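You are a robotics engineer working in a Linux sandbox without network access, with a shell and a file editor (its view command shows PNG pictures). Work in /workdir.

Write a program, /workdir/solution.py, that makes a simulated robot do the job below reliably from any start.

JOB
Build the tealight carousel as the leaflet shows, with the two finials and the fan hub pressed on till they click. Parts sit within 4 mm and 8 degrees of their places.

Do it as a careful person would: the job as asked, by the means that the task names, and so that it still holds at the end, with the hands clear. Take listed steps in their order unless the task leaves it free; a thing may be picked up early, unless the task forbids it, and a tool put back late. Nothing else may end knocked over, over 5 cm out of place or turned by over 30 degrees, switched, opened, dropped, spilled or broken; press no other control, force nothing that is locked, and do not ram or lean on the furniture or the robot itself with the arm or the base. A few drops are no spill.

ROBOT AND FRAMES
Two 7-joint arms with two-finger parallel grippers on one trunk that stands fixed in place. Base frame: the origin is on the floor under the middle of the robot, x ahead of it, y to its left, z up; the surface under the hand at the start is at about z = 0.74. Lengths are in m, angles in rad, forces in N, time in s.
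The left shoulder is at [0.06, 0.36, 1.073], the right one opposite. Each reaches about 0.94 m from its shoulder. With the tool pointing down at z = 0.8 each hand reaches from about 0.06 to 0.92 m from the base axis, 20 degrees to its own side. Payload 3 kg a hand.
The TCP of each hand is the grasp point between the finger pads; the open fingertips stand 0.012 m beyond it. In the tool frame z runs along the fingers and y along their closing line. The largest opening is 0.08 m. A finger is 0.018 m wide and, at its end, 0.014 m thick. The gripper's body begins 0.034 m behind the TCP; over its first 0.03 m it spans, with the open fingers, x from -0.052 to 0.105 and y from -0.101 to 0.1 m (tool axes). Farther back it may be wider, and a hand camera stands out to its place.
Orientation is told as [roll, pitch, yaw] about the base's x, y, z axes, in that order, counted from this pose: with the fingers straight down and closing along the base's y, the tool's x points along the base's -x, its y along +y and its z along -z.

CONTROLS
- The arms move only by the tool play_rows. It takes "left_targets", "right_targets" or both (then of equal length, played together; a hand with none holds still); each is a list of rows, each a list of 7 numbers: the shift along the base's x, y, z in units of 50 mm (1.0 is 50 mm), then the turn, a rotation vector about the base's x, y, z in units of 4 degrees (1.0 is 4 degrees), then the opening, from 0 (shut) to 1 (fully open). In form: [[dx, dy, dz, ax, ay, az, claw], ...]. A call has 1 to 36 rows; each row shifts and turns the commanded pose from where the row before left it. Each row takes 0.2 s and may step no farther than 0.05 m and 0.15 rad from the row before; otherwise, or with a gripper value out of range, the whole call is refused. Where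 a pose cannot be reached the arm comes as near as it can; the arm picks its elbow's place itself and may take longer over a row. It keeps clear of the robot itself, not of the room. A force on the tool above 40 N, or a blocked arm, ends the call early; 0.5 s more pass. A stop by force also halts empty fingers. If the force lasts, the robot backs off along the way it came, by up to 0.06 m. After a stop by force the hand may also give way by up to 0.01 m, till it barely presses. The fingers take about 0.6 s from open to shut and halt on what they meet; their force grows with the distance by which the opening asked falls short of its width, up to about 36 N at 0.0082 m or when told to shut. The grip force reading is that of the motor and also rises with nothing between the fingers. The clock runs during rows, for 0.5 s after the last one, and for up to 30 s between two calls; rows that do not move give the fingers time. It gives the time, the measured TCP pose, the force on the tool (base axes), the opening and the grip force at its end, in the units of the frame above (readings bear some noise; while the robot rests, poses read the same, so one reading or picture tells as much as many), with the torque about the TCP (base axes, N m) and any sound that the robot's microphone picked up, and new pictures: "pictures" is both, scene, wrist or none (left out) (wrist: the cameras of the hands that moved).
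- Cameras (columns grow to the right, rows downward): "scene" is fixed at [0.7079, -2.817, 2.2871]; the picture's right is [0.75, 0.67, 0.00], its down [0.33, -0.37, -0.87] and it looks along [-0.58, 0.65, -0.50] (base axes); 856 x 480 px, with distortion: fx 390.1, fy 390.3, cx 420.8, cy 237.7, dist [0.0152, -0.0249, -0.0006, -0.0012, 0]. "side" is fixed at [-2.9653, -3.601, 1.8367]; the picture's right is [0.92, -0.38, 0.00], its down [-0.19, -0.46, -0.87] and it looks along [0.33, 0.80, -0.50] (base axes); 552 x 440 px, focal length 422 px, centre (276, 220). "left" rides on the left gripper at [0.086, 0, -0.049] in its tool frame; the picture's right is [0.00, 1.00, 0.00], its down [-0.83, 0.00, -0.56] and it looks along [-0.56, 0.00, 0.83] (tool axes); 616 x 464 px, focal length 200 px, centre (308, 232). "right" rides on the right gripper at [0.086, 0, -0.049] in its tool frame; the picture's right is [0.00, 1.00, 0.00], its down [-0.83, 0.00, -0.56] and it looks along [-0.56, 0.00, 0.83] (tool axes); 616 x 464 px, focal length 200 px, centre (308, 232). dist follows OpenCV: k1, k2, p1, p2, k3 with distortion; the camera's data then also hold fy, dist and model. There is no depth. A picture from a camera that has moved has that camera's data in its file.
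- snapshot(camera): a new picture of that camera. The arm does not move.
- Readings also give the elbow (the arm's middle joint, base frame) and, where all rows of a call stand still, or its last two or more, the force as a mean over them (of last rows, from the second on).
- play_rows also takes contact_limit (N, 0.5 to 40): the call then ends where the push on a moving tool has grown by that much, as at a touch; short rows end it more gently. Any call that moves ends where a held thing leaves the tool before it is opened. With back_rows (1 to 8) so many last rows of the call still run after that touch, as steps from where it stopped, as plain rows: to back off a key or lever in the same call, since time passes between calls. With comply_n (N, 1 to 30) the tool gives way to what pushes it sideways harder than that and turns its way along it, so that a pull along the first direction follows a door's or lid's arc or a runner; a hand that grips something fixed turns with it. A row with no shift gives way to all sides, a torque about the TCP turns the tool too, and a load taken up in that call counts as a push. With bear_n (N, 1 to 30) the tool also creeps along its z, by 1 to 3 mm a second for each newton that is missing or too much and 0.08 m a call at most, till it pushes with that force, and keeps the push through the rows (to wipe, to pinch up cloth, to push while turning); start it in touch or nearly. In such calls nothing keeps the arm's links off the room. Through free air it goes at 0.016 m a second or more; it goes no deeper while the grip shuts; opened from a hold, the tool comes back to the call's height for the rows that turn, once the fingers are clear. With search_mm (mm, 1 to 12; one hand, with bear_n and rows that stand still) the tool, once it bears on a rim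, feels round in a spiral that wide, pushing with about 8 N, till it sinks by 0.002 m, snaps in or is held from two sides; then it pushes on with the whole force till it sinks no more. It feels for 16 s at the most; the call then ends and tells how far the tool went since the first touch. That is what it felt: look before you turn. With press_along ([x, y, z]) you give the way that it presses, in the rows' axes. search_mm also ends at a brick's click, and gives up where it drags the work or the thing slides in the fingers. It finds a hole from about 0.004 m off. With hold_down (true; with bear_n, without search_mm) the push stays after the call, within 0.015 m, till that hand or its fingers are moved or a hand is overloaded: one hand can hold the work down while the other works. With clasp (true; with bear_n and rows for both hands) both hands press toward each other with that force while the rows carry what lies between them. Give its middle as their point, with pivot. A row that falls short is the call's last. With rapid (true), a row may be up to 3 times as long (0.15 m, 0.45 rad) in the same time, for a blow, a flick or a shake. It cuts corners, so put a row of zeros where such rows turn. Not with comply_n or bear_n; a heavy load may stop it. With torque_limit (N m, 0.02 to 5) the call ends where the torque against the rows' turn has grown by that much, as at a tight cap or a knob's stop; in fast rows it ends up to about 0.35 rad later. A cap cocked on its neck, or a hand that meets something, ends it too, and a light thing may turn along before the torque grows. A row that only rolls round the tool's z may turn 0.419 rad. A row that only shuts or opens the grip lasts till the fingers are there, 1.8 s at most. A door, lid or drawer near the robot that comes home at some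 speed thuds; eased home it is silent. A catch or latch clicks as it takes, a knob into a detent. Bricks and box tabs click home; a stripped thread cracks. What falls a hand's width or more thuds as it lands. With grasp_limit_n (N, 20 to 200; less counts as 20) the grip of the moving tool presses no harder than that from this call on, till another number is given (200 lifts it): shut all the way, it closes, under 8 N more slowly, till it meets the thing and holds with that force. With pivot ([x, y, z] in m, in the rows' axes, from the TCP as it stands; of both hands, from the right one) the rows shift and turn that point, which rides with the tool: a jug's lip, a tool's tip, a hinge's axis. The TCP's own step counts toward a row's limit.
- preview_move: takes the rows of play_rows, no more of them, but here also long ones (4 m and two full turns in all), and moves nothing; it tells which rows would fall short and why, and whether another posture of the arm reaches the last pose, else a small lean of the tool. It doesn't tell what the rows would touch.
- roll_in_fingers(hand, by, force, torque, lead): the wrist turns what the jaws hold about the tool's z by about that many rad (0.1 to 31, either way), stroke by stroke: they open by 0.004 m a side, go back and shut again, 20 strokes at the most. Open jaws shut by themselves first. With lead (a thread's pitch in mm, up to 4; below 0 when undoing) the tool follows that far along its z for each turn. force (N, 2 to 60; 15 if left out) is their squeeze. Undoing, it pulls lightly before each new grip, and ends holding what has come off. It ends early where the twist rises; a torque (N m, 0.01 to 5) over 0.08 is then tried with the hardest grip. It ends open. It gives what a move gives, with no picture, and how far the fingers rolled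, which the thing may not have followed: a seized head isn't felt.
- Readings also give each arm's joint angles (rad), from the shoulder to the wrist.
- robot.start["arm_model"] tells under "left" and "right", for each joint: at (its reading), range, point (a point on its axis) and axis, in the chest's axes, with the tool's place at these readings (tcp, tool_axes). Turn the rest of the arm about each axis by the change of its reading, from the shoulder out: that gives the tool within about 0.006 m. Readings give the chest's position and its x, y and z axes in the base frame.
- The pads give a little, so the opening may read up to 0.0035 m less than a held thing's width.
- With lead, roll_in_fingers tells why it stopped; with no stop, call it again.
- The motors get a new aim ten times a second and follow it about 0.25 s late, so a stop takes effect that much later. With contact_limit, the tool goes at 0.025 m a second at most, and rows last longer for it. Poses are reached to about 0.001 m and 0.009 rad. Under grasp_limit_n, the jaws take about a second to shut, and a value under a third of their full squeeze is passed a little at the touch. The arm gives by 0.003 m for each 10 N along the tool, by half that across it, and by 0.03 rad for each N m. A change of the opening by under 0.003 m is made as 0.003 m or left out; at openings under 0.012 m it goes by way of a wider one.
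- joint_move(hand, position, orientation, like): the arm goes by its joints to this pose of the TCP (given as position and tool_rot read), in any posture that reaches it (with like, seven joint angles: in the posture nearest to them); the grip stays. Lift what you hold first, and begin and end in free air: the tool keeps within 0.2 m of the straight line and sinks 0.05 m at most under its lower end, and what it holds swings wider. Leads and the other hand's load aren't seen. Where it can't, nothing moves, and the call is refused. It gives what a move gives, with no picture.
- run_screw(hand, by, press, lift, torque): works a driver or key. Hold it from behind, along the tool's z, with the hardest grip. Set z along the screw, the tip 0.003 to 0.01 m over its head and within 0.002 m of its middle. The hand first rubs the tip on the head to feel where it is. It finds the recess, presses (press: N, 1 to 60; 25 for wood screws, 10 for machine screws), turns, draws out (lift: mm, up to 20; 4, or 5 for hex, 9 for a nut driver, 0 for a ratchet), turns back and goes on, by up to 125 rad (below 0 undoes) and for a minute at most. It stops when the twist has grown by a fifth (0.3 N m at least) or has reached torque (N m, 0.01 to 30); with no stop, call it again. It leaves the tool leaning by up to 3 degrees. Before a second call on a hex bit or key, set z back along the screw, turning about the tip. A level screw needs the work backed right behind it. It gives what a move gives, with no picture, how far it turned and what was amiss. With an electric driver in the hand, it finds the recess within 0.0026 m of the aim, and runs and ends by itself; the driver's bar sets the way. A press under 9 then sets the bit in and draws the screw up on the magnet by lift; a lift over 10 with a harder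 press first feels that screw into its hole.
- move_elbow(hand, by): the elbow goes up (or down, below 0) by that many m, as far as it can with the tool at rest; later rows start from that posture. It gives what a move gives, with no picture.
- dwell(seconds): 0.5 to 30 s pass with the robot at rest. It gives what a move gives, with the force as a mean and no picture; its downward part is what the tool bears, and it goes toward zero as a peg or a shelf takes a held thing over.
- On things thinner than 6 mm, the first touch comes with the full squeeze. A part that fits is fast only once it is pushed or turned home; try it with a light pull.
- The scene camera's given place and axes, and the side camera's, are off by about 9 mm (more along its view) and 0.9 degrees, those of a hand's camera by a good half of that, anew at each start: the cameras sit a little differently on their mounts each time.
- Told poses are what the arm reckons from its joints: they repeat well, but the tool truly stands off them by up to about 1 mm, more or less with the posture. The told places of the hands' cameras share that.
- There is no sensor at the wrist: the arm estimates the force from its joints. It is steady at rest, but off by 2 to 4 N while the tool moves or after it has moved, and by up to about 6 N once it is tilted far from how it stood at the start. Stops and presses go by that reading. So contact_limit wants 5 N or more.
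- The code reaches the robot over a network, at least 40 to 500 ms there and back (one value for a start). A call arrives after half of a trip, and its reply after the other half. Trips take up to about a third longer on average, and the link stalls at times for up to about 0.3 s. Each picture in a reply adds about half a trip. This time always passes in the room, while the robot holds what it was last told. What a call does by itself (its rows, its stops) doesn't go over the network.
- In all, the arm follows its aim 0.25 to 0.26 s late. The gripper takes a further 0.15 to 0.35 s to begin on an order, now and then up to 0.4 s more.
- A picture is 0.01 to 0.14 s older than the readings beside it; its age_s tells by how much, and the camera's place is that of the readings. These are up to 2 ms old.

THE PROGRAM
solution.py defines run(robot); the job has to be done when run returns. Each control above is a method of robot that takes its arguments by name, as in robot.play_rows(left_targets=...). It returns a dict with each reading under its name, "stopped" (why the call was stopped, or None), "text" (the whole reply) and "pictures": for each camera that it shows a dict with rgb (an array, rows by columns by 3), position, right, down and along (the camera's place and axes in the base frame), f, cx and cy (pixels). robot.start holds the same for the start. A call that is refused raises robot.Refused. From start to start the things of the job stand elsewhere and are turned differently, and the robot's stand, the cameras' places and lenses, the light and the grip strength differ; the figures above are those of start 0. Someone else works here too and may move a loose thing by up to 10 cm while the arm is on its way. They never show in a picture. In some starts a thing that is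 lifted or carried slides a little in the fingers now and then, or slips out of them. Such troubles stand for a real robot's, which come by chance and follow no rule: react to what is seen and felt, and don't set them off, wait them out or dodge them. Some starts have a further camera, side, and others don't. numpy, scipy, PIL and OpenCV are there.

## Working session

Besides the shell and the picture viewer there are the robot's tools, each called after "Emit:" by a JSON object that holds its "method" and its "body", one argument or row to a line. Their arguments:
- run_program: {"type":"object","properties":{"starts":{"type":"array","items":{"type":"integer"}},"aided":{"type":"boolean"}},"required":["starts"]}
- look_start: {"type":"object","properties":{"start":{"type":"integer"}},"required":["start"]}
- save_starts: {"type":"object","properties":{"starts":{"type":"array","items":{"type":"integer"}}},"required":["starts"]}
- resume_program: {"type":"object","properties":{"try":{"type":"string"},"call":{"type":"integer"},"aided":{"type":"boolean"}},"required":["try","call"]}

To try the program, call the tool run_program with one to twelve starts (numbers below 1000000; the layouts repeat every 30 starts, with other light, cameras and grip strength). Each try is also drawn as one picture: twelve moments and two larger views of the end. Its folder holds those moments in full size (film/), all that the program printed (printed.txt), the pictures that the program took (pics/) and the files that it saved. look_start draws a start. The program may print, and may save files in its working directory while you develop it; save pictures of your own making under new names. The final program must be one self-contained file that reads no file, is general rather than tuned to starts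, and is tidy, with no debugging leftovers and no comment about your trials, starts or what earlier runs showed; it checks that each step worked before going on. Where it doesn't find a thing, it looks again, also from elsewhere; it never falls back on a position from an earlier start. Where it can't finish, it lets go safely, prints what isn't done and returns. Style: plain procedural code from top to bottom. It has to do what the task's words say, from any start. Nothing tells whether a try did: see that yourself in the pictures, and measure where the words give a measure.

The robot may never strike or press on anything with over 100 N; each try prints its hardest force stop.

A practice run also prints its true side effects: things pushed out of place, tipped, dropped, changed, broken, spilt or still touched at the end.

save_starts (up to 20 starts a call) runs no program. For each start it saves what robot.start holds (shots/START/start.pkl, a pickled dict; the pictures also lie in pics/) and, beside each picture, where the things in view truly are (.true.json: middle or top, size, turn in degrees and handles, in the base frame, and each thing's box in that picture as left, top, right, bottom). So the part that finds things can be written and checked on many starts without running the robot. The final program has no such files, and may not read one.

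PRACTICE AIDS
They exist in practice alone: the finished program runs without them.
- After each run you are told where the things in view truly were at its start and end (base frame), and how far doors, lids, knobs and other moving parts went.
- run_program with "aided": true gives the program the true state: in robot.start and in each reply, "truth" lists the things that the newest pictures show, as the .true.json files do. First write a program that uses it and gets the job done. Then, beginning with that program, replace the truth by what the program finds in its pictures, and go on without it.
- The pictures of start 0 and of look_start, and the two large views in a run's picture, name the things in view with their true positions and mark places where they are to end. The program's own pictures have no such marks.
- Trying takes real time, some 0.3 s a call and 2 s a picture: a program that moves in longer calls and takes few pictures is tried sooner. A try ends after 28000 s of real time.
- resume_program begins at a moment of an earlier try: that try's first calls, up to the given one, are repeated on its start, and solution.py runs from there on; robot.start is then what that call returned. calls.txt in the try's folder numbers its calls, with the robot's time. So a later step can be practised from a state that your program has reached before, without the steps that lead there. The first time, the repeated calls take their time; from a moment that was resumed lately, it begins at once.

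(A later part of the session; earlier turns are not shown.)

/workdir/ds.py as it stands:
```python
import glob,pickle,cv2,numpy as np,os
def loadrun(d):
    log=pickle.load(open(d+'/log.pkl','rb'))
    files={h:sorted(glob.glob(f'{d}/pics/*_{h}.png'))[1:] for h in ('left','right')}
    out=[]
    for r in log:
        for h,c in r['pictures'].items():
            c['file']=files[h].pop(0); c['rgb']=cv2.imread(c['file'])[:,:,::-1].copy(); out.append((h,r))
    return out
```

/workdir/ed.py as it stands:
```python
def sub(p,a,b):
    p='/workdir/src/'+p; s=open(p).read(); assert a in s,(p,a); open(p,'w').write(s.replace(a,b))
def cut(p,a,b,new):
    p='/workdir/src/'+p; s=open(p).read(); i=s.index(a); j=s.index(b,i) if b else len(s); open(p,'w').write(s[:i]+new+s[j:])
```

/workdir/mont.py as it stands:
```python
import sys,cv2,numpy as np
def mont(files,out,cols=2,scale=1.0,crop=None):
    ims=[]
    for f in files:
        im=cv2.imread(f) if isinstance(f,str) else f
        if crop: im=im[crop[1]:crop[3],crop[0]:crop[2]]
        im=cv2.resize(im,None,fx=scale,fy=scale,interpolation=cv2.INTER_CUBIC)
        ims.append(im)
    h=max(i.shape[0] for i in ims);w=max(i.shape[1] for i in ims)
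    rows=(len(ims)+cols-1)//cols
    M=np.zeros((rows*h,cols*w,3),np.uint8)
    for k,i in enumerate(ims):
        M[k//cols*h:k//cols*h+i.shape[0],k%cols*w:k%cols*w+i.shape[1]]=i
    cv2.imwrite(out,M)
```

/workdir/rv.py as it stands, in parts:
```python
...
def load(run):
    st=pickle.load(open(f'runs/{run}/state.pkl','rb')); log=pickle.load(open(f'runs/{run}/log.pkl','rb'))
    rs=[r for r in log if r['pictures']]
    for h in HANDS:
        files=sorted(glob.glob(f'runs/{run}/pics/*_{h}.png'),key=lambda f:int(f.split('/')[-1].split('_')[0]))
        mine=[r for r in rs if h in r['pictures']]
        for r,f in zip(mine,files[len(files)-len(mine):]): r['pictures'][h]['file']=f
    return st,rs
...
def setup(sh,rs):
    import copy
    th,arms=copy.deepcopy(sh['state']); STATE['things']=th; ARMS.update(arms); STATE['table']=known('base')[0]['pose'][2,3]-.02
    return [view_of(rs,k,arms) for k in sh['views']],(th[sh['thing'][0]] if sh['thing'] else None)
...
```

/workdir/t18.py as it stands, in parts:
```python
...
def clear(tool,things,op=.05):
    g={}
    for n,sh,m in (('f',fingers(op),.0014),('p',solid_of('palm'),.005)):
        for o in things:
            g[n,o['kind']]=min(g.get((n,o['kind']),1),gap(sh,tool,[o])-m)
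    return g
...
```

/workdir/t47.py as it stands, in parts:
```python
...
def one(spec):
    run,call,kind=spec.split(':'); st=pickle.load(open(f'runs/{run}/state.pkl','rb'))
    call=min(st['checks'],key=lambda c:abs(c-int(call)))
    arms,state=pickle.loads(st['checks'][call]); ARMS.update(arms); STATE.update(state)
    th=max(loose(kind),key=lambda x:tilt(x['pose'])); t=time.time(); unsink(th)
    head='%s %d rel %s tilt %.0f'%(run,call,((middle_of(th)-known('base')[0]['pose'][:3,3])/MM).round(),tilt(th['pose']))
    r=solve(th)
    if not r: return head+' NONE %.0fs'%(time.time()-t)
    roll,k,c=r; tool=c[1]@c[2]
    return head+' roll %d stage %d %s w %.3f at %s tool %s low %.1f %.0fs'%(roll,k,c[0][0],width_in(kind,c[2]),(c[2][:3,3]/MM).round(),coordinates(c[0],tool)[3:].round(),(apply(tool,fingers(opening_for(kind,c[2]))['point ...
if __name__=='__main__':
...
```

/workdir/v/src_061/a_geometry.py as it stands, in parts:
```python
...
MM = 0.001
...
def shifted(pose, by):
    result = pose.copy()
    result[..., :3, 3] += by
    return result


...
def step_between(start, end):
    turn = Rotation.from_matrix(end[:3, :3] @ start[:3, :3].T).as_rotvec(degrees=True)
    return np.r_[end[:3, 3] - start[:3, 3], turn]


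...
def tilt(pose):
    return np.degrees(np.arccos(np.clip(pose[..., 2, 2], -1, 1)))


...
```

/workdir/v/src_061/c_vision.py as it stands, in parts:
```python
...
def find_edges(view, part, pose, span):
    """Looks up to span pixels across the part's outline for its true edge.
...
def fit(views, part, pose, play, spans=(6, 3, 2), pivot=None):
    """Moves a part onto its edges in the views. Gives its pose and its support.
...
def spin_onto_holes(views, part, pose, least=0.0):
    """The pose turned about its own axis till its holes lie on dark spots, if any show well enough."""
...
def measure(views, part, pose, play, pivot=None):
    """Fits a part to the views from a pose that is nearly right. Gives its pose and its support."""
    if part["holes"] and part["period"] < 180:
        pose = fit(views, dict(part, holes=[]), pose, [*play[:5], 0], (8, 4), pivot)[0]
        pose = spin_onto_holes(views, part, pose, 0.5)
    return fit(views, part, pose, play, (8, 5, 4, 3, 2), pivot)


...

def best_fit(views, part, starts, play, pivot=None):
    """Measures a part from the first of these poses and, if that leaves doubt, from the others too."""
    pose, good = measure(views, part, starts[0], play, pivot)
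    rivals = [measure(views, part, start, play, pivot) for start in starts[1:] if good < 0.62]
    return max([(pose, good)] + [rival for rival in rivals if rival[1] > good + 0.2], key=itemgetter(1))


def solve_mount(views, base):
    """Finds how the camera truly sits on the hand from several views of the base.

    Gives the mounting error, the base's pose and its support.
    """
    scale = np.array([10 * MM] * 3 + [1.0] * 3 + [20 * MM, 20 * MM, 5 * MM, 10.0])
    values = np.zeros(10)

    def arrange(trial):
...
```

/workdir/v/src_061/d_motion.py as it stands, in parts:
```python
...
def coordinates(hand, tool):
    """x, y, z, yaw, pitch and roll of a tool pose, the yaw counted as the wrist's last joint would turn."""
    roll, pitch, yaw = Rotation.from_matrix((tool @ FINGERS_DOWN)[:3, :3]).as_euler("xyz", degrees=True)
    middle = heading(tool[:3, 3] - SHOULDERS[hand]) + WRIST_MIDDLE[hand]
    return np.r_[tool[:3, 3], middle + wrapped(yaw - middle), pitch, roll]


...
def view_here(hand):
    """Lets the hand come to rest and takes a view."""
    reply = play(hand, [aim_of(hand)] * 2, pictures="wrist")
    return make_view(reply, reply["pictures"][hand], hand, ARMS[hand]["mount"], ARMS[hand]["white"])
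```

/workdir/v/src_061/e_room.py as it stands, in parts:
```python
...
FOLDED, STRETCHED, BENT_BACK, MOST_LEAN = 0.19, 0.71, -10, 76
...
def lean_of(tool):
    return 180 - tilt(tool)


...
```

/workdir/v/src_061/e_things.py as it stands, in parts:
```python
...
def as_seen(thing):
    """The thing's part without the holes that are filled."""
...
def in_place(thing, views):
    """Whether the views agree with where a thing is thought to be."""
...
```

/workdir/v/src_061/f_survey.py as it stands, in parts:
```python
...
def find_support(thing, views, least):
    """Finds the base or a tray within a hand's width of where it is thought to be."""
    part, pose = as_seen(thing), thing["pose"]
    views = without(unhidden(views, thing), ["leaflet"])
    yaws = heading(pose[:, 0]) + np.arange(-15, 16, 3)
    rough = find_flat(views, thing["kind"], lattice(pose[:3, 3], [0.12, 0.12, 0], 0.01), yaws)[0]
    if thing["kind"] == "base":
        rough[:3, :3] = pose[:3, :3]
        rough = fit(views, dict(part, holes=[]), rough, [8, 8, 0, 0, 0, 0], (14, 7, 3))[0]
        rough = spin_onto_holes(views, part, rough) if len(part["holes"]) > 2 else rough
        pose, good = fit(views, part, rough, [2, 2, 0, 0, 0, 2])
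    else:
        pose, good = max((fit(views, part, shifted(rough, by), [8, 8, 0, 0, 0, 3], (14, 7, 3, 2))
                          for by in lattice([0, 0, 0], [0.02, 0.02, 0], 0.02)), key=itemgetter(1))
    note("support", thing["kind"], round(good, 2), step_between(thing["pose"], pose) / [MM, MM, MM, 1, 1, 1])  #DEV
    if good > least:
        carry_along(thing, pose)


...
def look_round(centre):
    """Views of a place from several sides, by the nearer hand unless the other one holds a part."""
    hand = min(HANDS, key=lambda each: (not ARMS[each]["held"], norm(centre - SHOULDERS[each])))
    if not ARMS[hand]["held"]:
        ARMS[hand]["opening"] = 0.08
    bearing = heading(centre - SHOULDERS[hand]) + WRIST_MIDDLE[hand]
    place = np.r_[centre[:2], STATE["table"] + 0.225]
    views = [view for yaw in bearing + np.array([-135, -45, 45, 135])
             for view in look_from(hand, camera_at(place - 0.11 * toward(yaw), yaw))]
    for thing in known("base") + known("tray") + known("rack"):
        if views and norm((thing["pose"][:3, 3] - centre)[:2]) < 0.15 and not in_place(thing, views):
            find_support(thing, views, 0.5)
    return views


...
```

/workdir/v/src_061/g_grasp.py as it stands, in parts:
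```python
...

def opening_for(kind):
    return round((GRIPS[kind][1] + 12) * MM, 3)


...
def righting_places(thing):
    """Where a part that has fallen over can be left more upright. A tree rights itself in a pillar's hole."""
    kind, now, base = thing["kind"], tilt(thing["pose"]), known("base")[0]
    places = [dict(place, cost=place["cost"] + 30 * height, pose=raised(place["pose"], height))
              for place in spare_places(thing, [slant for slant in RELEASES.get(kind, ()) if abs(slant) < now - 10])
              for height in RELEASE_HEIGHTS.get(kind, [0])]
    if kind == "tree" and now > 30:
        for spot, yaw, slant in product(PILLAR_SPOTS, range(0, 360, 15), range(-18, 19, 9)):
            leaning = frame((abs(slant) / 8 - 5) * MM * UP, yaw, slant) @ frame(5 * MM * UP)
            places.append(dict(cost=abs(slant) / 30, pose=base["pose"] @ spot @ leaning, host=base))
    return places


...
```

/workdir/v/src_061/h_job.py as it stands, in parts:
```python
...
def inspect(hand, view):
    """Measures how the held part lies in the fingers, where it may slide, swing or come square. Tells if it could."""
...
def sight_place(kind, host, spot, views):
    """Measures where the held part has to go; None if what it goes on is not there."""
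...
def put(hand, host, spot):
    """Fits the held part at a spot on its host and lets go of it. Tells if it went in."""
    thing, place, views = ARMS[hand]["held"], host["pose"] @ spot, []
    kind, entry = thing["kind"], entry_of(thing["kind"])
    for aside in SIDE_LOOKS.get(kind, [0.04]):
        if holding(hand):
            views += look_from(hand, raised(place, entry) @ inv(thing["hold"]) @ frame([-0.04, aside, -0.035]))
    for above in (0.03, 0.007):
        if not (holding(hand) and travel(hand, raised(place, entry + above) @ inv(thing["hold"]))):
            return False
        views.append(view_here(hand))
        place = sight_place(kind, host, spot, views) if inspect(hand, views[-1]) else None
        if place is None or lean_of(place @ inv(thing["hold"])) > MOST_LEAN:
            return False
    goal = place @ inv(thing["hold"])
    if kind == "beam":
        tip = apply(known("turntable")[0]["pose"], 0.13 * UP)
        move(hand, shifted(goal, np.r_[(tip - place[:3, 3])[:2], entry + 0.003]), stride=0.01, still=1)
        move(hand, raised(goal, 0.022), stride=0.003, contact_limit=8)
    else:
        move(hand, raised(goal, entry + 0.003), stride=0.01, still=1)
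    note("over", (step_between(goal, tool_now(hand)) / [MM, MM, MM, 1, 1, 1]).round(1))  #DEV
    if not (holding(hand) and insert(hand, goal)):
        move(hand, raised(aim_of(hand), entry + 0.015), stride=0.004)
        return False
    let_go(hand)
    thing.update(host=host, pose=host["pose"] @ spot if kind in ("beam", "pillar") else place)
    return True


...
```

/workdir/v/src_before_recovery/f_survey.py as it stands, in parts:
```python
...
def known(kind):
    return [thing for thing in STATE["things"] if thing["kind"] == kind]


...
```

```bash
cd /workdir; cat dev.py; cat x/drop2.py; cat t52.py
```

```text
import glob,sys,time,pickle
exec(''.join(open(f).read() for f in sorted(glob.glob('/workdir/src/[a-y]_*.py'))))
from ds import loadrun
from mont import mont
np.set_printoptions(precision=2,suppress=True,linewidth=170)
def draw(view,items,scale=3,pad=25,span=2,gain=None):
    "items: [(part,pose)] ; crop around them, rot180"
    P=np.vstack([o[2] for part,pose in items for o in outlines(view,part,pose)])
    x0,y0=np.clip(P.min(0)-pad,0,[600,450]).astype(int);x1,y1=np.clip(P.max(0)+pad,[x0+8,y0+8],[616,464]).astype(int)
    im=np.clip(view['rgb'][y0:y1,x0:x1,::-1]*(gain or 170/255/view['white'].mean()),0,255).astype('u1')
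    if scale>20: scale=scale/max(im.shape[:2])
    im=cv2.resize(im,None,fx=scale,fy=scale,interpolation=cv2.INTER_CUBIC)
    for part,pose in items:
        for o in outlines(view,part,pose):
            for u in o[2]:
                q=((u-[x0,y0]+.5)*scale-.5); cv2.circle(im,(int(q[0]*8),int(q[1]*8)),6,(0,255,255) if sample(view['free'],u[None])[0]>.99 else (255,0,255),-1,cv2.LINE_AA,3)
    return im[::-1,::-1].copy()
def whiteof(views,base):
    pts=apply(base,np.array([0.12*toward(a)-0.02*UP for a in range(0,360,5)]))
    c=np.vstack([sample(v['rgb'],project(v,pts))[sample(v['free'],project(v,pts))>.99] for v in views])
    c=c[np.ptp(np.log(c+5),axis=1)<0.25]
    return np.median(c[c.sum(1)>=np.median(c.sum(1))],0)
_mv=make_view
def make_view(r,p,h,m,w):
    w=np.array(w,float); return _mv(r,p,h,m,w/255 if w.max()>2 else w)
def dataset(s):
    L=loadrun(f'runs/007_start{s}'); cal=pickle.load(open(f'runs/007_start{s}/cal.pkl','rb'))
    return {h:[make_view(r,r['pictures'][h],h,cal[h][0],cal[h][1]) for hh,r in L if hh==h] for h in HANDS},cal['right'][2]
def rect(view,o,u,v,ur,vr,res=1.0,grid=50):
    a=np.arange(ur[0],ur[1],res)*MM;b=np.arange(vr[1],vr[0],-res)*MM
    A,B=np.meshgrid(a,b)
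    px=project(view,np.array(o)+A[...,None]*np.array(u)+B[...,None]*np.array(v))
    im=np.clip(sample(view['rgb'],px)[...,::-1]*170/view['white'][::-1],0,255).astype('u1').copy()
    for k in range(int(np.ceil(ur[0]/grid))*grid,ur[1],grid):
        x=int(round((k-ur[0])/res))
        for m in range(int(np.ceil(vr[0]/grid))*grid,vr[1],grid):
            cv2.drawMarker(im,(x,int(round((vr[1]-m)/res))),(255,255,0),cv2.MARKER_CROSS,5,1)
        cv2.putText(im,str(k),(x-8,im.shape[0]-3),0,0.35,(0,255,255),1)
    for m in range(int(np.ceil(vr[0]/grid))*grid,vr[1],grid):
        cv2.putText(im,str(m),(0,int(round((vr[1]-m)/res))+3),0,0.35,(0,255,255),1)
    return im
def note(*a):
    if VERBOSE: print(*[np.round(x,4).tolist() if isinstance(x,np.ndarray) else x for x in a])
VERBOSE=True
def record(*a): pass


DROP = dict(dice=None, todo=None)
DROP_PLAN = {"tree": 2, "vane": 2}
def FAULT(robot, k):
    h = "left" if "left_targets" in k else "right"
    rows, held = k[h + "_targets"], ARMS[h]["held"]
    if DROP["dice"] is None:
        DROP["dice"] = np.random.default_rng(int(robot.start["pictures"]["left"]["rgb"].sum()) if robot.start.get("pictures") else 1)
        DROP["todo"] = {(x, int(n)) for x, c in DROP_PLAN.items() for n in DROP["dice"].permutation(KIT[x][0])[:c]}
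    if not held or len(rows) < 10 or len(k) > 2 or not holding(h):
        return None
    key = (held["kind"], sum(bool(t["host"]) for t in known(held["kind"])))
    if key not in DROP["todo"]:
        return None
    DROP["todo"].remove(key)
    n = int(DROP["dice"].integers(1, min(14, len(rows) - 3)))
    rows = [list(r) for r in rows[:n + 3]]
    for r in rows[n:]:
        r[6] = min(1.0, (held["width"] + 0.006) / 0.08)
    robot.play_rows(**{h + "_targets": rows}, pictures="none")
    r = dict(robot.play_rows(**{h + "_targets": [[0] * 6 + [0.0]] * 3}, pictures="none"))
    r["stopped"] = "forced drop"
    note("SAY dropped", held["kind"], "row", n, "at call", len(LOG) + OFFSET[0], np.round(r[h + "_position"], 3), r[h + "_width"])
    return r
import glob,re,numpy as np,collections
big=[];n=collections.Counter();sb=collections.Counter()
for f in sorted(glob.glob('runs/05[57]_*/notes.txt')+glob.glob('runs/061_*/notes.txt')+glob.glob('runs/03[89]_*/notes.txt')):
    L=[l for l in open(f) if re.match('inspect|over|SAY|inserted|CHECK',l)]
    for i,l in enumerate(L):
        if l.startswith('over') and L[i-1].startswith('inspect'):
            p=L[i-1].split(None,3); v=np.array(eval(p[3])); n[p[1]]+=1
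            if np.linalg.norm(v[:3])>2.5 or np.linalg.norm(v[3:])>5: big.append((f[5:17],p[1],p[2],v.tolist(),L[i+1].strip()[:50]))
        if l.startswith('SAY setback') and 'shunt' not in l and 'dropped' not in L[i-1] and '209' not in f: sb[l.split()[2]]+=1
print(n); print('setbacks',sb)
for b in big: print(*b)
```

```bash
cd /workdir
cat rv.py; cat t50.py; grep -n "support\|shown\|spin\|locate base\|inspect\|SAY\|inserted\|felt" runs/061_start209/notes.txt | sed -n 1,110p | cut -c1-200
```

```text
#!/usr/bin/env python3
# rv.py RUN [kind[:tag] | a-b] [size] [cols]: overlays of the fits
from dev import *
def load(run):
    st=pickle.load(open(f'runs/{run}/state.pkl','rb')); log=pickle.load(open(f'runs/{run}/log.pkl','rb'))
    rs=[r for r in log if r['pictures']]
    for h in HANDS:
        files=sorted(glob.glob(f'runs/{run}/pics/*_{h}.png'),key=lambda f:int(f.split('/')[-1].split('_')[0]))
        mine=[r for r in rs if h in r['pictures']]
        for r,f in zip(mine,files[len(files)-len(mine):]): r['pictures'][h]['file']=f
    return st,rs
def view_of(rs,k,arms):
    r=rs[k]; h=list(r['pictures'])[0]; p=r['pictures'][h]
    p['rgb']=cv2.imread(p['file'])[:,:,::-1].copy()
    v=make_view(r,p,h,arms[h]['mount'],arms[h]['white']); v['index']=k
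    return v
def setup(sh,rs):
    import copy
    th,arms=copy.deepcopy(sh['state']); STATE['things']=th; ARMS.update(arms); STATE['table']=known('base')[0]['pose'][2,3]-.02
    return [view_of(rs,k,arms) for k in sh['views']],(th[sh['thing'][0]] if sh['thing'] else None)
if __name__=='__main__':
    run=sys.argv[1]; sel=sys.argv[2]; size=int(sys.argv[3]) if len(sys.argv)>3 else 400; cols=int(sys.argv[4]) if len(sys.argv)>4 else 4
    st,rs=load(run); ims=[]
    for i,sh in enumerate(st['shots']):
        if sel[0].isdigit():
            a,b=map(int,sel.split('-'))
            if not a<=sh['call']<=b: continue
        elif sh['kind']!=sel.split(':')[0] or (':' in sel and sh['tag']!=sel.split(':')[1]): continue
        views,thing=setup(sh,rs)
        if sh['tag']=='locate': views=unhidden(views,thing)
        for v in views:
            try: im=draw(v,[(PARTS[sh['kind']],sh['pose'])],size,15)
            except Exception as e: continue
            cv2.putText(im,f"{i} #{sh['call']} {sh['tag']} v{v['index']} {sh['good']:.2f}",(3,14),0,0.5,(0,255,0),1); ims.append(im)
    mont(ims[:24],'v/r.png',cols)
from rv import *
import dev
dev.note=lambda *a:None
def why(hand,t,op,things):
    out=[]
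    for o in things+[None]:
        for nm,sh,least in (('f',fingers(op),1.4),('p',solid_of('palm'),5)):
            g=min(gap(sh,raised(t,l),[o] if o else []) for l in (0,.008,.025,.05,.09))/MM
            if g<least and (o is None or g<min(gap(sh,raised(t,l),[]) for l in (0,))/MM): out.append('%s:%s %.1f'%(nm,o and o['kind'],g))
    return 'strain %.1f '%strains(hand,t[None])[0]+' '.join(out)
if __name__=='__main__':
  for spec in sys.argv[1:]:
    run,call=spec.split(':'); st=pickle.load(open(f'runs/{run}/state.pkl','rb'))
    arms,state=pickle.loads(st['checks'][int(call)]); ARMS.update(arms); STATE.update(state)
    print('tray',known('tray')[0]['pose'][:3,3],'table',STATE['table'])
    for th in loose('tree'):
        P=th['pose']; print(P[:3,3],'tilt %.0f heading %.0f'%(tilt(P),heading(P[:3,2])))
        if tilt(P)<20: continue
        for lean in (0,-20,20):
          for d in (3.5,9.5):
            t=frame(apply(P,GRIPS['tree'][0][0]),heading(P[:3,2]),lean)@FINGERS_DOWN@frame([0,0,-d*MM])
            print('   ',lean,d,why('right',t,opening_for('tree'),STATE['things']))
16:   spin 0.94 -2.0
23:   spin 0.86 30.0
30:   spin 0.74 30.0
34:support tray 0.78 [44.331, 31.2057, 0.0, 0.0, 0.0, -0.0248]
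50:   spin 0.95 -2.0
72:support rack 0.65 [44.4196, -0.6814, 0.0, 0.0, 0.0, 2.643]
81:   shown 338 0.78
82:   shown 142 0.76
91:inspect tealight 0.89 [0.2, 0.1, -1.2, 0.4, 0.1, 0.0]
92:locate base 2 0.85 [0.2, -0.2, 0.9, 0.0, 0.0, -0.1] [0.4738, 0.0436, 0.7606] tilt 0.0
93:   shown 321 0.84
94:   shown 164 0.77
97:inspect tealight 0.77 [0.5, 0.2, 0.7, -0.4, 1.8, 0.0]
98:locate base 3 0.85 [-0.0, -0.1, -0.1, 0.0, 0.0, -0.1] [0.4737, 0.0435, 0.7605] tilt 0.0
99:   shown 492 0.85
100:   shown 170 0.9
104:inserted tealight [0.1679, -0.0771, 0.4508]
108:   shown 148 0.6
117:   shown 336 0.75
118:   shown 141 0.72
127:inspect tealight 0.76 [0.1, 0.3, -0.7, 0.2, 0.1, -0.0]
128:locate base 2 0.95 [0.2, 0.3, -0.8, 0.0, 0.0, 0.2] [0.474, 0.0438, 0.7597] tilt 0.0
129:   shown 164 0.96
130:   shown 83 0.94
133:inspect tealight 0.79 [5.6, 0.1, -11.0, -0.3, 24.0, 0.1]
134:locate base 3 0.91 [0.0, 0.1, 0.1, 0.0, 0.0, -0.0] [0.474, 0.0438, 0.7598] tilt 0.0
135:   shown 237 0.91
136:   shown 68 0.85
140:inserted tealight [1.4802, 1.6023, 14.5624]
142:felt [6.4802, 4.9023, 10.7624]
152:   shown 757 0.27
153:locate base 4 0.96 [5.2, -2.0, 0.2, 0.0, 0.0, 0.1] [0.4792, 0.0418, 0.76] tilt 0.0
154:   shown 763 0.96
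159:inspect tealight 0.8 [1.3, 0.6, 9.3, -1.4, 0.3, 0.7]
160:locate base 2 0.36 [-1.6, -1.5, 0.7, 0.0, 0.0, 4.8] [0.4725, 0.0424, 0.7605] tilt 0.0
161:   shown 77 0.34
162:   shown 28 0.28
165:inspect tealight 0.73 [-0.1, 0.2, 0.1, -0.3, -0.4, 0.1]
166:locate base 3 0.35 [-0.1, 0.2, 0.2, 0.0, 0.0, 0.0] [0.4724, 0.0426, 0.7607] tilt 0.0
167:   shown 83 0.34
168:   shown 6 0.1
172:inserted tealight [0.3826, -0.122, 7.3193]
174:felt [2.2826, 5.878, 0.7193]
178:   shown 143 0.26
180:   shown 148 0.58
189:   shown 333 0.7
190:   shown 140 0.66
199:inspect tealight 0.89 [0.3, 0.3, -1.0, -0.0, 0.1, -0.0]
200:locate base 2 0.72 [8.4, -3.6, -0.9, 0.0, 0.0, 3.9] [0.4808, 0.039, 0.7598] tilt 0.0
201:   shown 322 0.71
202:   shown 156 0.6
205:inspect tealight 0.85 [-0.1, -0.1, -0.2, 0.2, -0.9, -0.0]
206:locate base 3 0.67 [0.0, -0.1, 0.1, 0.0, 0.0, 0.0] [0.4808, 0.0389, 0.7599] tilt 0.0
207:   shown 461 0.67
208:   shown 145 0.55
212:inserted tealight [0.3877, -0.0433, 8.9421]
214:felt [4.0877, -0.1433, 8.9421]
224:   shown 705 0.82
229:inspect tealight 0.88 [0.5, 0.4, -0.1, -0.1, 0.7, -0.0]
230:locate base 2 0.69 [-0.0, 0.0, -0.1, 0.0, 0.0, 0.1] [0.4808, 0.0389, 0.7598] tilt 0.0
231:   shown 316 0.69
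232:   shown 148 0.61
235:inspect tealight 0.85 [-0.1, -0.3, -0.2, 0.5, -0.7, -0.0]
236:locate base 3 0.65 [0.0, -0.0, 0.1, 0.0, 0.0, -0.1] [0.4809, 0.0389, 0.7599] tilt 0.0
237:   shown 464 0.65
238:   shown 146 0.56
242:inserted tealight [-0.1999, -0.1981, 9.5011]
244:felt [3.2001, -0.0981, 9.3011]
254:   shown 703 0.83
259:inspect tealight 0.89 [0.4, 0.3, 0.2, -0.3, 0.8, -0.0]
260:locate base 2 0.69 [0.0, -0.1, -0.1, 0.0, 0.0, 0.0] [0.4809, 0.0388, 0.7598] tilt 0.0
261:   shown 314 0.69
262:   shown 148 0.62
265:inspect tealight 0.88 [-0.1, -0.1, -0.2, 0.5, -0.6, -0.0]
266:locate base 3 0.64 [0.0, -0.0, 0.1, 0.0, 0.0, -0.1] [0.4809, 0.0388, 0.7598] tilt 0.0
267:   shown 462 0.64
268:   shown 146 0.52
272:inserted tealight [0.295, 0.6293, 9.3062]
274:felt [3.595, 0.8293, 9.4062]
284:   shown 703 0.84
287:inspect tealight 0.94 [-0.2, -0.2, 0.5, -0.1, 0.4, 0.0]
291:SAY setback tealight at call 243 
300:   shown 358 0.6
311:   shown 332 0.8
312:   shown 140 0.86
321:inspect tealight 0.69 [-0.0, 0.7, -1.4, -1.1, -0.3, -0.0]
322:locate base 2 0.76 [-0.4, 0.1, 0.1, 0.0, 0.0, -1.4] [0.4805, 0.0389, 0.7599] tilt 0.0
323:   shown 149 0.76
324:   shown 78 0.79
327:inspect tealight 0.74 [-0.1, -0.2, -0.4, 0.9, -0.8, 0.0]
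328:locate base 3 0.76 [0.0, 0.0, 0.1, 0.0, 0.0, -0.1] [0.4805, 0.0389, 0.76] tilt 0.0
329:   shown 214 0.76
330:   shown 65 0.73
334:inserted tealight [0.6655, -0.5136, 8.0969]
336:felt [3.8655, -0.0136, 8.0969]
346:   shown 707 0.82
350:SAY setback tealight at call 298 
361:   shown 730 0.73
372:   shown 364 0.76
373:   shown 150 0.49
382:inspect tealight 0.87 [0.1, -0.1, -0.1, 0.2, -0.4, 0.0]
383:locate base 2 0.77 [0.3, -0.3, 0.0, 0.0, 0.0, 1.8] [0.4809, 0.0386, 0.7601] tilt 0.0
384:   shown 315 0.78
385:   shown 159 0.78
388:inspect tealight 0.83 [0.5, 0.5, 0.4, -0.0, 2.1, -0.0]
389:locate base 3 0.74 [0.0, 0.1, 0.2, 0.0, 0.0, -0.1] [0.4809, 0.0387, 0.7602] tilt 0.0
390:   shown 469 0.74
391:   shown 152 0.68
395:inserted tealight [0.9316, 0.7791, 7.5575]
397:felt [4.3316, 0.5791, 7.3575]
```

```bash
cd /workdir && python3 - <<'E'
from ed import *
sub('f_survey.py','''        if views and norm((thing["pose"][:3, 3] - centre)[:2]) < 0.15 and not in_place(thing, views):
            find_support(thing, views, 0.5)
''','''        near = views and norm((thing["pose"][:3, 3] - centre)[:2]) < 0.15
        if near and (thing["kind"] == "base" or not in_place(thing, views)):
            find_support(thing, views, 0.5)
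''')
sub('f_survey.py','''        rough = spin_onto_holes(views, part, rough) if len(part["holes"]) > 2 else rough
''','''        rough = spin_onto_holes(views, part, rough, 0.4) if part["holes"] else rough
''')
E
cat > t53.py <<'E'
# refit the base in every recorded search: t53.py RUN...
from rv import *
import dev,multiprocessing as mp
N=[]
dev.note=lambda *a:N.append(a); dev.record=lambda *a:None
def one(run):
    st,rs=load(run); out=[]
    for sh in st['shots']:
        if sh['tag']!='search' or not sh['views']: continue
        views,t=setup(sh,rs); N.clear(); b=known('base')[0]; old=b['pose'].copy()
        c=np.mean([v['camera'][:3,3] for v in views],0)
        if norm((c-old[:3,3])[:2])>.15: continue
        t0=time.time(); find_support(b,views,.5)
        sp=[a for a in N if 'spin' in a[0]]; su=[a for a in N if a[0]=='support'][0]
        out.append('%s #%d holes %d off %.0f spin %s good %.2f step %s %.1fs'%(run,sh['call'],len(as_seen(b)['holes']),norm((c-old[:3,3])[:2])/MM,sp and sp[0][1:],su[2],su[3].round(1)[[0,1,5]],time.time()-t0))
    return out
if __name__=='__main__':
    with mp.Pool(2) as p:
        for o in p.imap(one,sys.argv[1:]):
            for l in o: print(l,flush=True)
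E
time python3 t53.py $(cd runs; ls -d 061_* 057_start18[0-5]) > v/o1.txt 2>&1; wc -l v/o1.txt; sed 's/np.float[0-9]*//g' v/o1.txt | cut -c5-130 | head -130
```

```text
43 v/o1.txt
start181 #179 holes 3 off 6 spin ((0.89), (0.0)) good 0.86 step [ 0.  -0.2 -0.3] 0.3s
start183 #181 holes 3 off 3 spin ((0.89), (0.0)) good 0.89 step [ 0.1  0.  -0. ] 0.3s
start209 #313 holes 3 off 59 spin ((0.94), (-9.0)) good 0.91 step [ 0.7 -0.4 -8.7] 0.3s
start209 #368 holes 3 off 22 spin ((0.94), (-10.0)) good 0.93 step [  0.2  -0.  -10.1] 0.3s
start209 #420 holes 3 off 23 spin ((0.93), (-8.0)) good 0.94 step [ 0.2 -0.3 -8.5] 0.3s
start209 #526 holes 3 off 25 spin ((0.92), (-10.0)) good 0.95 step [ 0.5 -0.1 -9.8] 0.3s
start209 #582 holes 3 off 52 spin ((0.94), (-10.0)) good 0.91 step [  0.2   0.2 -10.1] 0.3s
start209 #692 holes 3 off 43 spin ((0.94), (-10.0)) good 0.93 step [ -0.1  -0.3 -10.2] 0.3s
start209 #794 holes 3 off 23 spin ((0.9), (-8.0)) good 0.94 step [ 0.4 -0.2 -8.5] 0.3s
start209 #896 holes 3 off 23 spin ((0.91), (-8.0)) good 0.95 step [ 0.2  0.1 -8.5] 0.3s
start209 #973 holes 3 off 23 spin ((0.92), (-8.0)) good 0.93 step [ 0.3 -0.3 -8.5] 0.3s
start209 #1079 holes 3 off 60 spin ((0.94), (-10.0)) good 0.92 step [  0.   -0.1 -10.1] 0.3s
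start209 #1185 holes 3 off 61 spin ((0.94), (-8.0)) good 0.93 step [ 0.2 -0.3 -8.4] 0.3s
start209 #1291 holes 3 off 60 spin ((0.94), (-10.0)) good 0.92 step [  0.2  -0.5 -10.2] 0.3s
start209 #1395 holes 3 off 28 spin ((0.92), (-9.0)) good 0.93 step [-0.4 -1.3 -9.2] 0.3s
start209 #1451 holes 3 off 77 spin ((0.95), (-9.0)) good 0.94 step [ 0.3 -0.6 -9. ] 0.3s
start209 #1531 holes 3 off 25 spin ((0.94), (-10.0)) good 0.94 step [ 0.  -0.2 -9.9] 0.3s
start209 #1637 holes 3 off 56 spin ((0.94), (-8.0)) good 0.92 step [-1.4  0.9 -8.4] 0.3s
start209 #1743 holes 3 off 57 spin ((0.93), (-8.0)) good 0.91 step [ 0.2 -0.1 -8.5] 0.3s
start211 #179 holes 3 off 6 spin ((0.92), (0.0)) good 0.92 step [ 0.4 -0.3 -0. ] 0.3s
start212 #205 holes 3 off 146 spin ((0.86), (0.0)) good 0.90 step [ 0.1 -0.3  0.1] 0.3s
start212 #234 holes 3 off 131 spin ((0.87), (0.0)) good 0.90 step [-0.1 -0.2 -0. ] 0.3s
start212 #376 holes 2 off 125 spin ((0.9), (0.0)) good 0.89 step [-0.2  0.7  0.1] 0.3s
start213 #264 holes 2 off 123 spin ((0.86), (0.0)) good 0.89 step [0.2 0.4 0.4] 0.3s
start213 #341 holes 2 off 108 spin ((0.86), (0.0)) good 0.93 step [0.4 0.4 0.4] 0.3s
start213 #370 holes 2 off 105 spin ((0.86), (1.0)) good 0.92 step [ 3.8 -0.8  0.6] 0.3s
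start214 #333 holes 2 off 102 spin ((0.87), (0.0)) good 0.94 step [0.4 0.3 0. ] 0.3s
start214 #403 holes 2 off 70 spin ((0.88), (1.0)) good 0.94 step [ 0.5 -0.8  0.9] 0.3s
start215 #205 holes 3 off 4 spin ((0.86), (0.0)) good 0.89 step [-0.2 -0.4 -0.6] 0.3s
start216 #179 holes 3 off 5 spin ((0.9), (0.0)) good 0.93 step [-0.3 -0.3 -0.2] 0.3s
start216 #375 holes 2 off 129 spin ((0.91), (0.0)) good 0.78 step [-0.4 -0.1  0.4] 0.3s
start216 #388 holes 2 off 136 spin ((0.92), (0.0)) good 0.76 step [-0.5 -0.3  0.2] 0.3s
start216 #401 holes 2 off 136 spin ((0.92), (0.0)) good 0.77 step [-0.6 -0.1  0.1] 0.3s
start216 #414 holes 2 off 136 spin ((0.92), (0.0)) good 0.76 step [-0.7 -0.1  0.2] 0.3s
start217 #294 holes 2 off 109 spin ((0.91), (0.0)) good 0.79 step [-1.3  0.7  0.1] 0.2s
start217 #332 holes 2 off 70 spin ((0.9), (1.0)) good 0.95 step [0.2 0.3 0.7] 0.2s
start217 #433 holes 2 off 73 spin ((0.9), (0.0)) good 0.94 step [-0.3  0.2 -0.3] 0.3s
start219 #179 holes 3 off 0 spin ((0.9), (0.0)) good 0.95 step [ 0.1 -0.8  0.1] 0.3s
start220 #991 holes 0 off 70 spin [] good 0.89 step [-0.   0.1 -2. ] 0.2s
start220 #1004 holes 0 off 81 spin [] good 0.95 step [0.  0.  2.1] 0.2s
start220 #1017 holes 0 off 81 spin [] good 0.96 step [-0.  -0.1  3. ] 0.2s
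start220 #1030 holes 0 off 82 spin [] good 0.95 step [-0.  -0.  -2.1] 0.2s
start220 #1043 holes 0 off 82 spin [] good 0.95 step [-0.1  0.1 -3.7] 0.2s
real	0m10.552s
user	0m18.131s
sys	0m1.177s
```

```bash
cd /workdir && python3 - <<'E'
from ed import *
cut('f_survey.py','''        rough = fit(views, dict(part, holes=[]), rough, [8, 8, 0, 0, 0, 0], (14, 7, 3))[0]''','''    else:
        pose, good = max((fit(views, part, shifted(rough''','''        pose, good = fit(views, dict(part, holes=[]), rough, [8, 8, 0, 0, 0, 0], (14, 7, 3, 2))
        if part["holes"]:
            pose, good = fit(views, part, spin_onto_holes(views, part, pose, 0.4), [2, 2, 0, 0, 0, 2])
''')
cut('c_vision.py','def best_fit(','def solve_mount','''def evidence(views, part, pose, good):
    """How many points of a part's outline lie on their edges."""
    return good * sum(len(find_edges(view, part, pose, 2)) for view in views)


def best_fit(views, part, starts, play, pivot=None):
    """Measures a part from the first of these poses and, if that leaves doubt, from the others too."""
    first = measure(views, part, starts[0], play, pivot)
    rivals = [measure(views, part, start, play, pivot) for start in starts[1:] if first[1] < 0.62]
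    return max([first] + [rival for rival in rivals if rival[1] > first[1] + 0.2
                          and evidence(views, part, *rival) > evidence(views, part, *first)], key=itemgetter(1))


''')
E
python3 t53.py 061_start220 061_start209 061_start213| sed 's/np.float[0-9]*//g' | cut -c5-130 | sed -n '1,7p;23,30p'; python3 t52.py; grep -n "def put" -A32 src/h_job.py | head -5
```

```text
start220 #991 holes 0 off 70 spin [] good 0.90 step [0.  0.1 0. ] 0.2s
start220 #1004 holes 0 off 81 spin [] good 0.94 step [0. 0. 0.] 0.2s
start220 #1017 holes 0 off 81 spin [] good 0.96 step [ 0.  -0.1  0. ] 0.2s
start220 #1030 holes 0 off 82 spin [] good 0.95 step [0. 0. 0.] 0.2s
start220 #1043 holes 0 off 82 spin [] good 0.94 step [0.  0.1 0. ] 0.2s
start209 #313 holes 3 off 59 spin ((0.94), (-9.0)) good 0.91 step [ 0.7 -0.4 -8.7] 0.3s
start209 #368 holes 3 off 22 spin ((0.93), (-10.0)) good 0.94 step [  0.2  -0.  -10.1] 0.3s
start213 #264 holes 2 off 123 spin ((0.86), (0.0)) good 0.89 step [0.2 0.4 0.4] 0.2s
start213 #341 holes 2 off 108 spin ((0.86), (0.0)) good 0.93 step [0.4 0.4 0.4] 0.2s
start213 #370 holes 2 off 105 spin ((0.86), (0.0)) good 0.92 step [ 3.8 -0.8  0.6] 0.2s
Counter({'tealight': 277, 'vane': 219, 'tree': 168, 'pillar': 101, 'finial': 93, 'turntable': 58, 'beam': 48, 'hub': 44})
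setbacks Counter({'tealight': 20, 'tree': 15, 'finial': 8, 'beam': 3, 'vane': 2, 'pillar': 1})
061_start209 tealight 0.79 [5.6, 0.1, -11.0, -0.3, 24.0, 0.1] inserted tealight [1.4802, 1.6023, 14.5624]
061_start212 vane 0.86 [4.3, -0.4, -3.7, 0.1, 9.1, -0.6] inserted vane [0.4012, -0.6688, -0.194]
061_start215 finial 0.88 [1.5, 0.2, -0.0, 0.0, 5.5, -0.0] inserted finial [1.2186, -0.3667, 1.3931]
061_start215 vane 0.98 [0.3, -0.3, -2.7, 0.9, -1.9, 0.4] inserted vane [0.7321, -0.222, 0.8451]
061_start217 tree 0.73 [0.3, 0.3, 11.8, -0.0, 25.8, -0.1] inserted tree [0.1576, 0.5344, -7.7574]
061_start220 tree 0.74 [-0.4, -0.0, 3.0, -0.1, 0.7, -0.0] inserted tree [0.5304, 1.2989, -2.7912]
061_start220 tree 0.41 [1.8, -0.4, -2.1, 0.4, 8.1, -0.2] inserted tree [0.7361, 0.6404, 4.7999]
126:def put(hand, host, spot):
127-    """Fits the held part at a spot on its host and lets go of it. Tells if it went in."""
128-    thing, place, views = ARMS[hand]["held"], host["pose"] @ spot, []
129-    kind, entry = thing["kind"], entry_of(thing["kind"])
130-    for aside in SIDE_LOOKS.get(kind, [0.04]):
```

```bash
cd /workdir && python3 - <<'E'
from ed import *
sub('h_job.py','''        views.append(view_here(hand))
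        place = sight_place(kind, host, spot, views) if inspect(hand, views[-1]) else None
        if place is None or lean_of(place @ inv(thing["hold"])) > MOST_LEAN:
            return False
    goal = place @ inv(thing["hold"])
''','''        views.append(view_here(hand))
        former_hold = thing["hold"]
        place = sight_place(kind, host, spot, views) if inspect(hand, views[-1]) else None
        if place is None or lean_of(place @ inv(thing["hold"])) > MOST_LEAN:
            return False
    if norm(step_between(former_hold, thing["hold"])[:3]) > 0.004:
        return False
    goal = place @ inv(thing["hold"])
''')
sub('g_grasp.py','range(-18, 19, 9)','range(-27, 28, 9)')
s=open('t47.py').read()
s=s.replace("w %.3f ","").replace("width_in(kind,c[2]),","").replace("opening_for(kind,c[2])","opening_for(kind)")
s=s.replace("roll,k,c=r; tool=c[1]@c[2]","roll,k,c=r; tool=c[1]@c[2]; head+=' ->tilt %.0f give %s'%(tilt(c[3]['pose']),coordinates(c[0],c[3]['pose']@c[2]).round(2))")
open('t47.py','w').write(s)
E
time python3 t47.py 061_start211:326:tree 061_start216:375:tree; grep -n "CHECK\|SAY\|choose" runs/061_start211/notes.txt | sed -n 14,50p | cut -c1-220
```

```text
061_start211 326 rel [-122. -331.    8.] tilt 106 ->tilt 106 give [  0.54  -0.19   0.77 184.25   5.6    0.  ] roll 0 stage 2 r at [-3.  0. 12.] tool [64.  6.  0.] low 21.0 7s
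061_start216 375 rel [  38. -131.  -10.] tilt 105 NONE 134s
255:choose turntable roll 0 2.06 right [0.719, -0.164, 0.874, 44.0, -8.0, 0.0] [0.693, 0.152, 0.877, 45.687, -8.0, -0.0] tilt 0
293:CHECKPOINT 236 tree real 276
294:choose tree roll 0 3.78 right [0.554, -0.264, 0.77, 60.0, 15.0, -0.0] [0.662, 0.156, 0.795, 149.269, 15.0, 0.0] tilt 0
306:SAY dropped tree row 6 at call 250 [0.565, -0.162, 0.872] 0.0
310:SAY setback tree at call 253 
334:CHECKPOINT 265 tree real 317
335:choose tree roll 0 inf
336:choose tree roll 0 inf
337:choose tree roll 0 inf
338:choose tree roll 0 3.79 left [0.6, -0.152, 0.78, -180.0, 15.0, 0.0] [0.662, 0.153, 0.795, -150.731, 15.0, -0.0] tilt 0
376:CHECKPOINT 295 tree real 383
377:choose tree roll 0 inf
378:choose tree roll 0 inf
379:choose tree roll 0 inf
380:choose tree roll 0 3.7 left [0.6, -0.1, 0.78, -165.0, 15.0, 0.0] [0.712, 0.124, 0.797, -91.855, 14.943, -0.484] tilt 0
392:SAY dropped tree row 6 at call 309 [0.646, -0.049, 0.888] 0.0
396:SAY setback tree at call 312 
426:CHECKPOINT 326 tree real 483
427:choose tree roll 0 inf
428:choose tree roll 0 inf
429:choose tree roll 0 inf
430:choose tree roll 0 inf
431:choose tree roll 0 inf
432:choose tree roll 0 6.62 right [0.638, -0.193, 0.774, -77.475, 61.505, -0.0] [0.694, 0.076, 0.782, 104.269, -22.0, 0.0] tilt 18
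433:choose tree roll 0 inf
434:choose tree roll 0 6.95 right [0.745, -0.194, 0.774, -97.475, 61.505, 0.0] [0.694, 0.076, 0.782, 104.269, -22.0, 0.0] tilt 18
435:choose tree roll 0 inf
436:choose tree roll 0 inf
437:choose tree roll 11 inf
438:choose tree roll 11 inf
439:choose tree roll 0 inf
440:choose tree roll 11 inf
441:choose tree roll 11 inf
442:choose tree roll 0 6.62 right [0.638, -0.193, 0.774, -77.475, 61.505, -0.0] [0.694, 0.076, 0.782, 104.269, -22.0, 0.0] tilt 18
443:choose tree roll 11 inf
444:choose tree roll 0 6.95 right [0.745, -0.194, 0.774, -97.475, 61.505, 0.0] [0.694, 0.076, 0.782, 104.269, -22.0, 0.0] tilt 18
445:choose tree roll 11 inf
real	2m13.918s
user	4m3.340s
sys	0m0.175s
```

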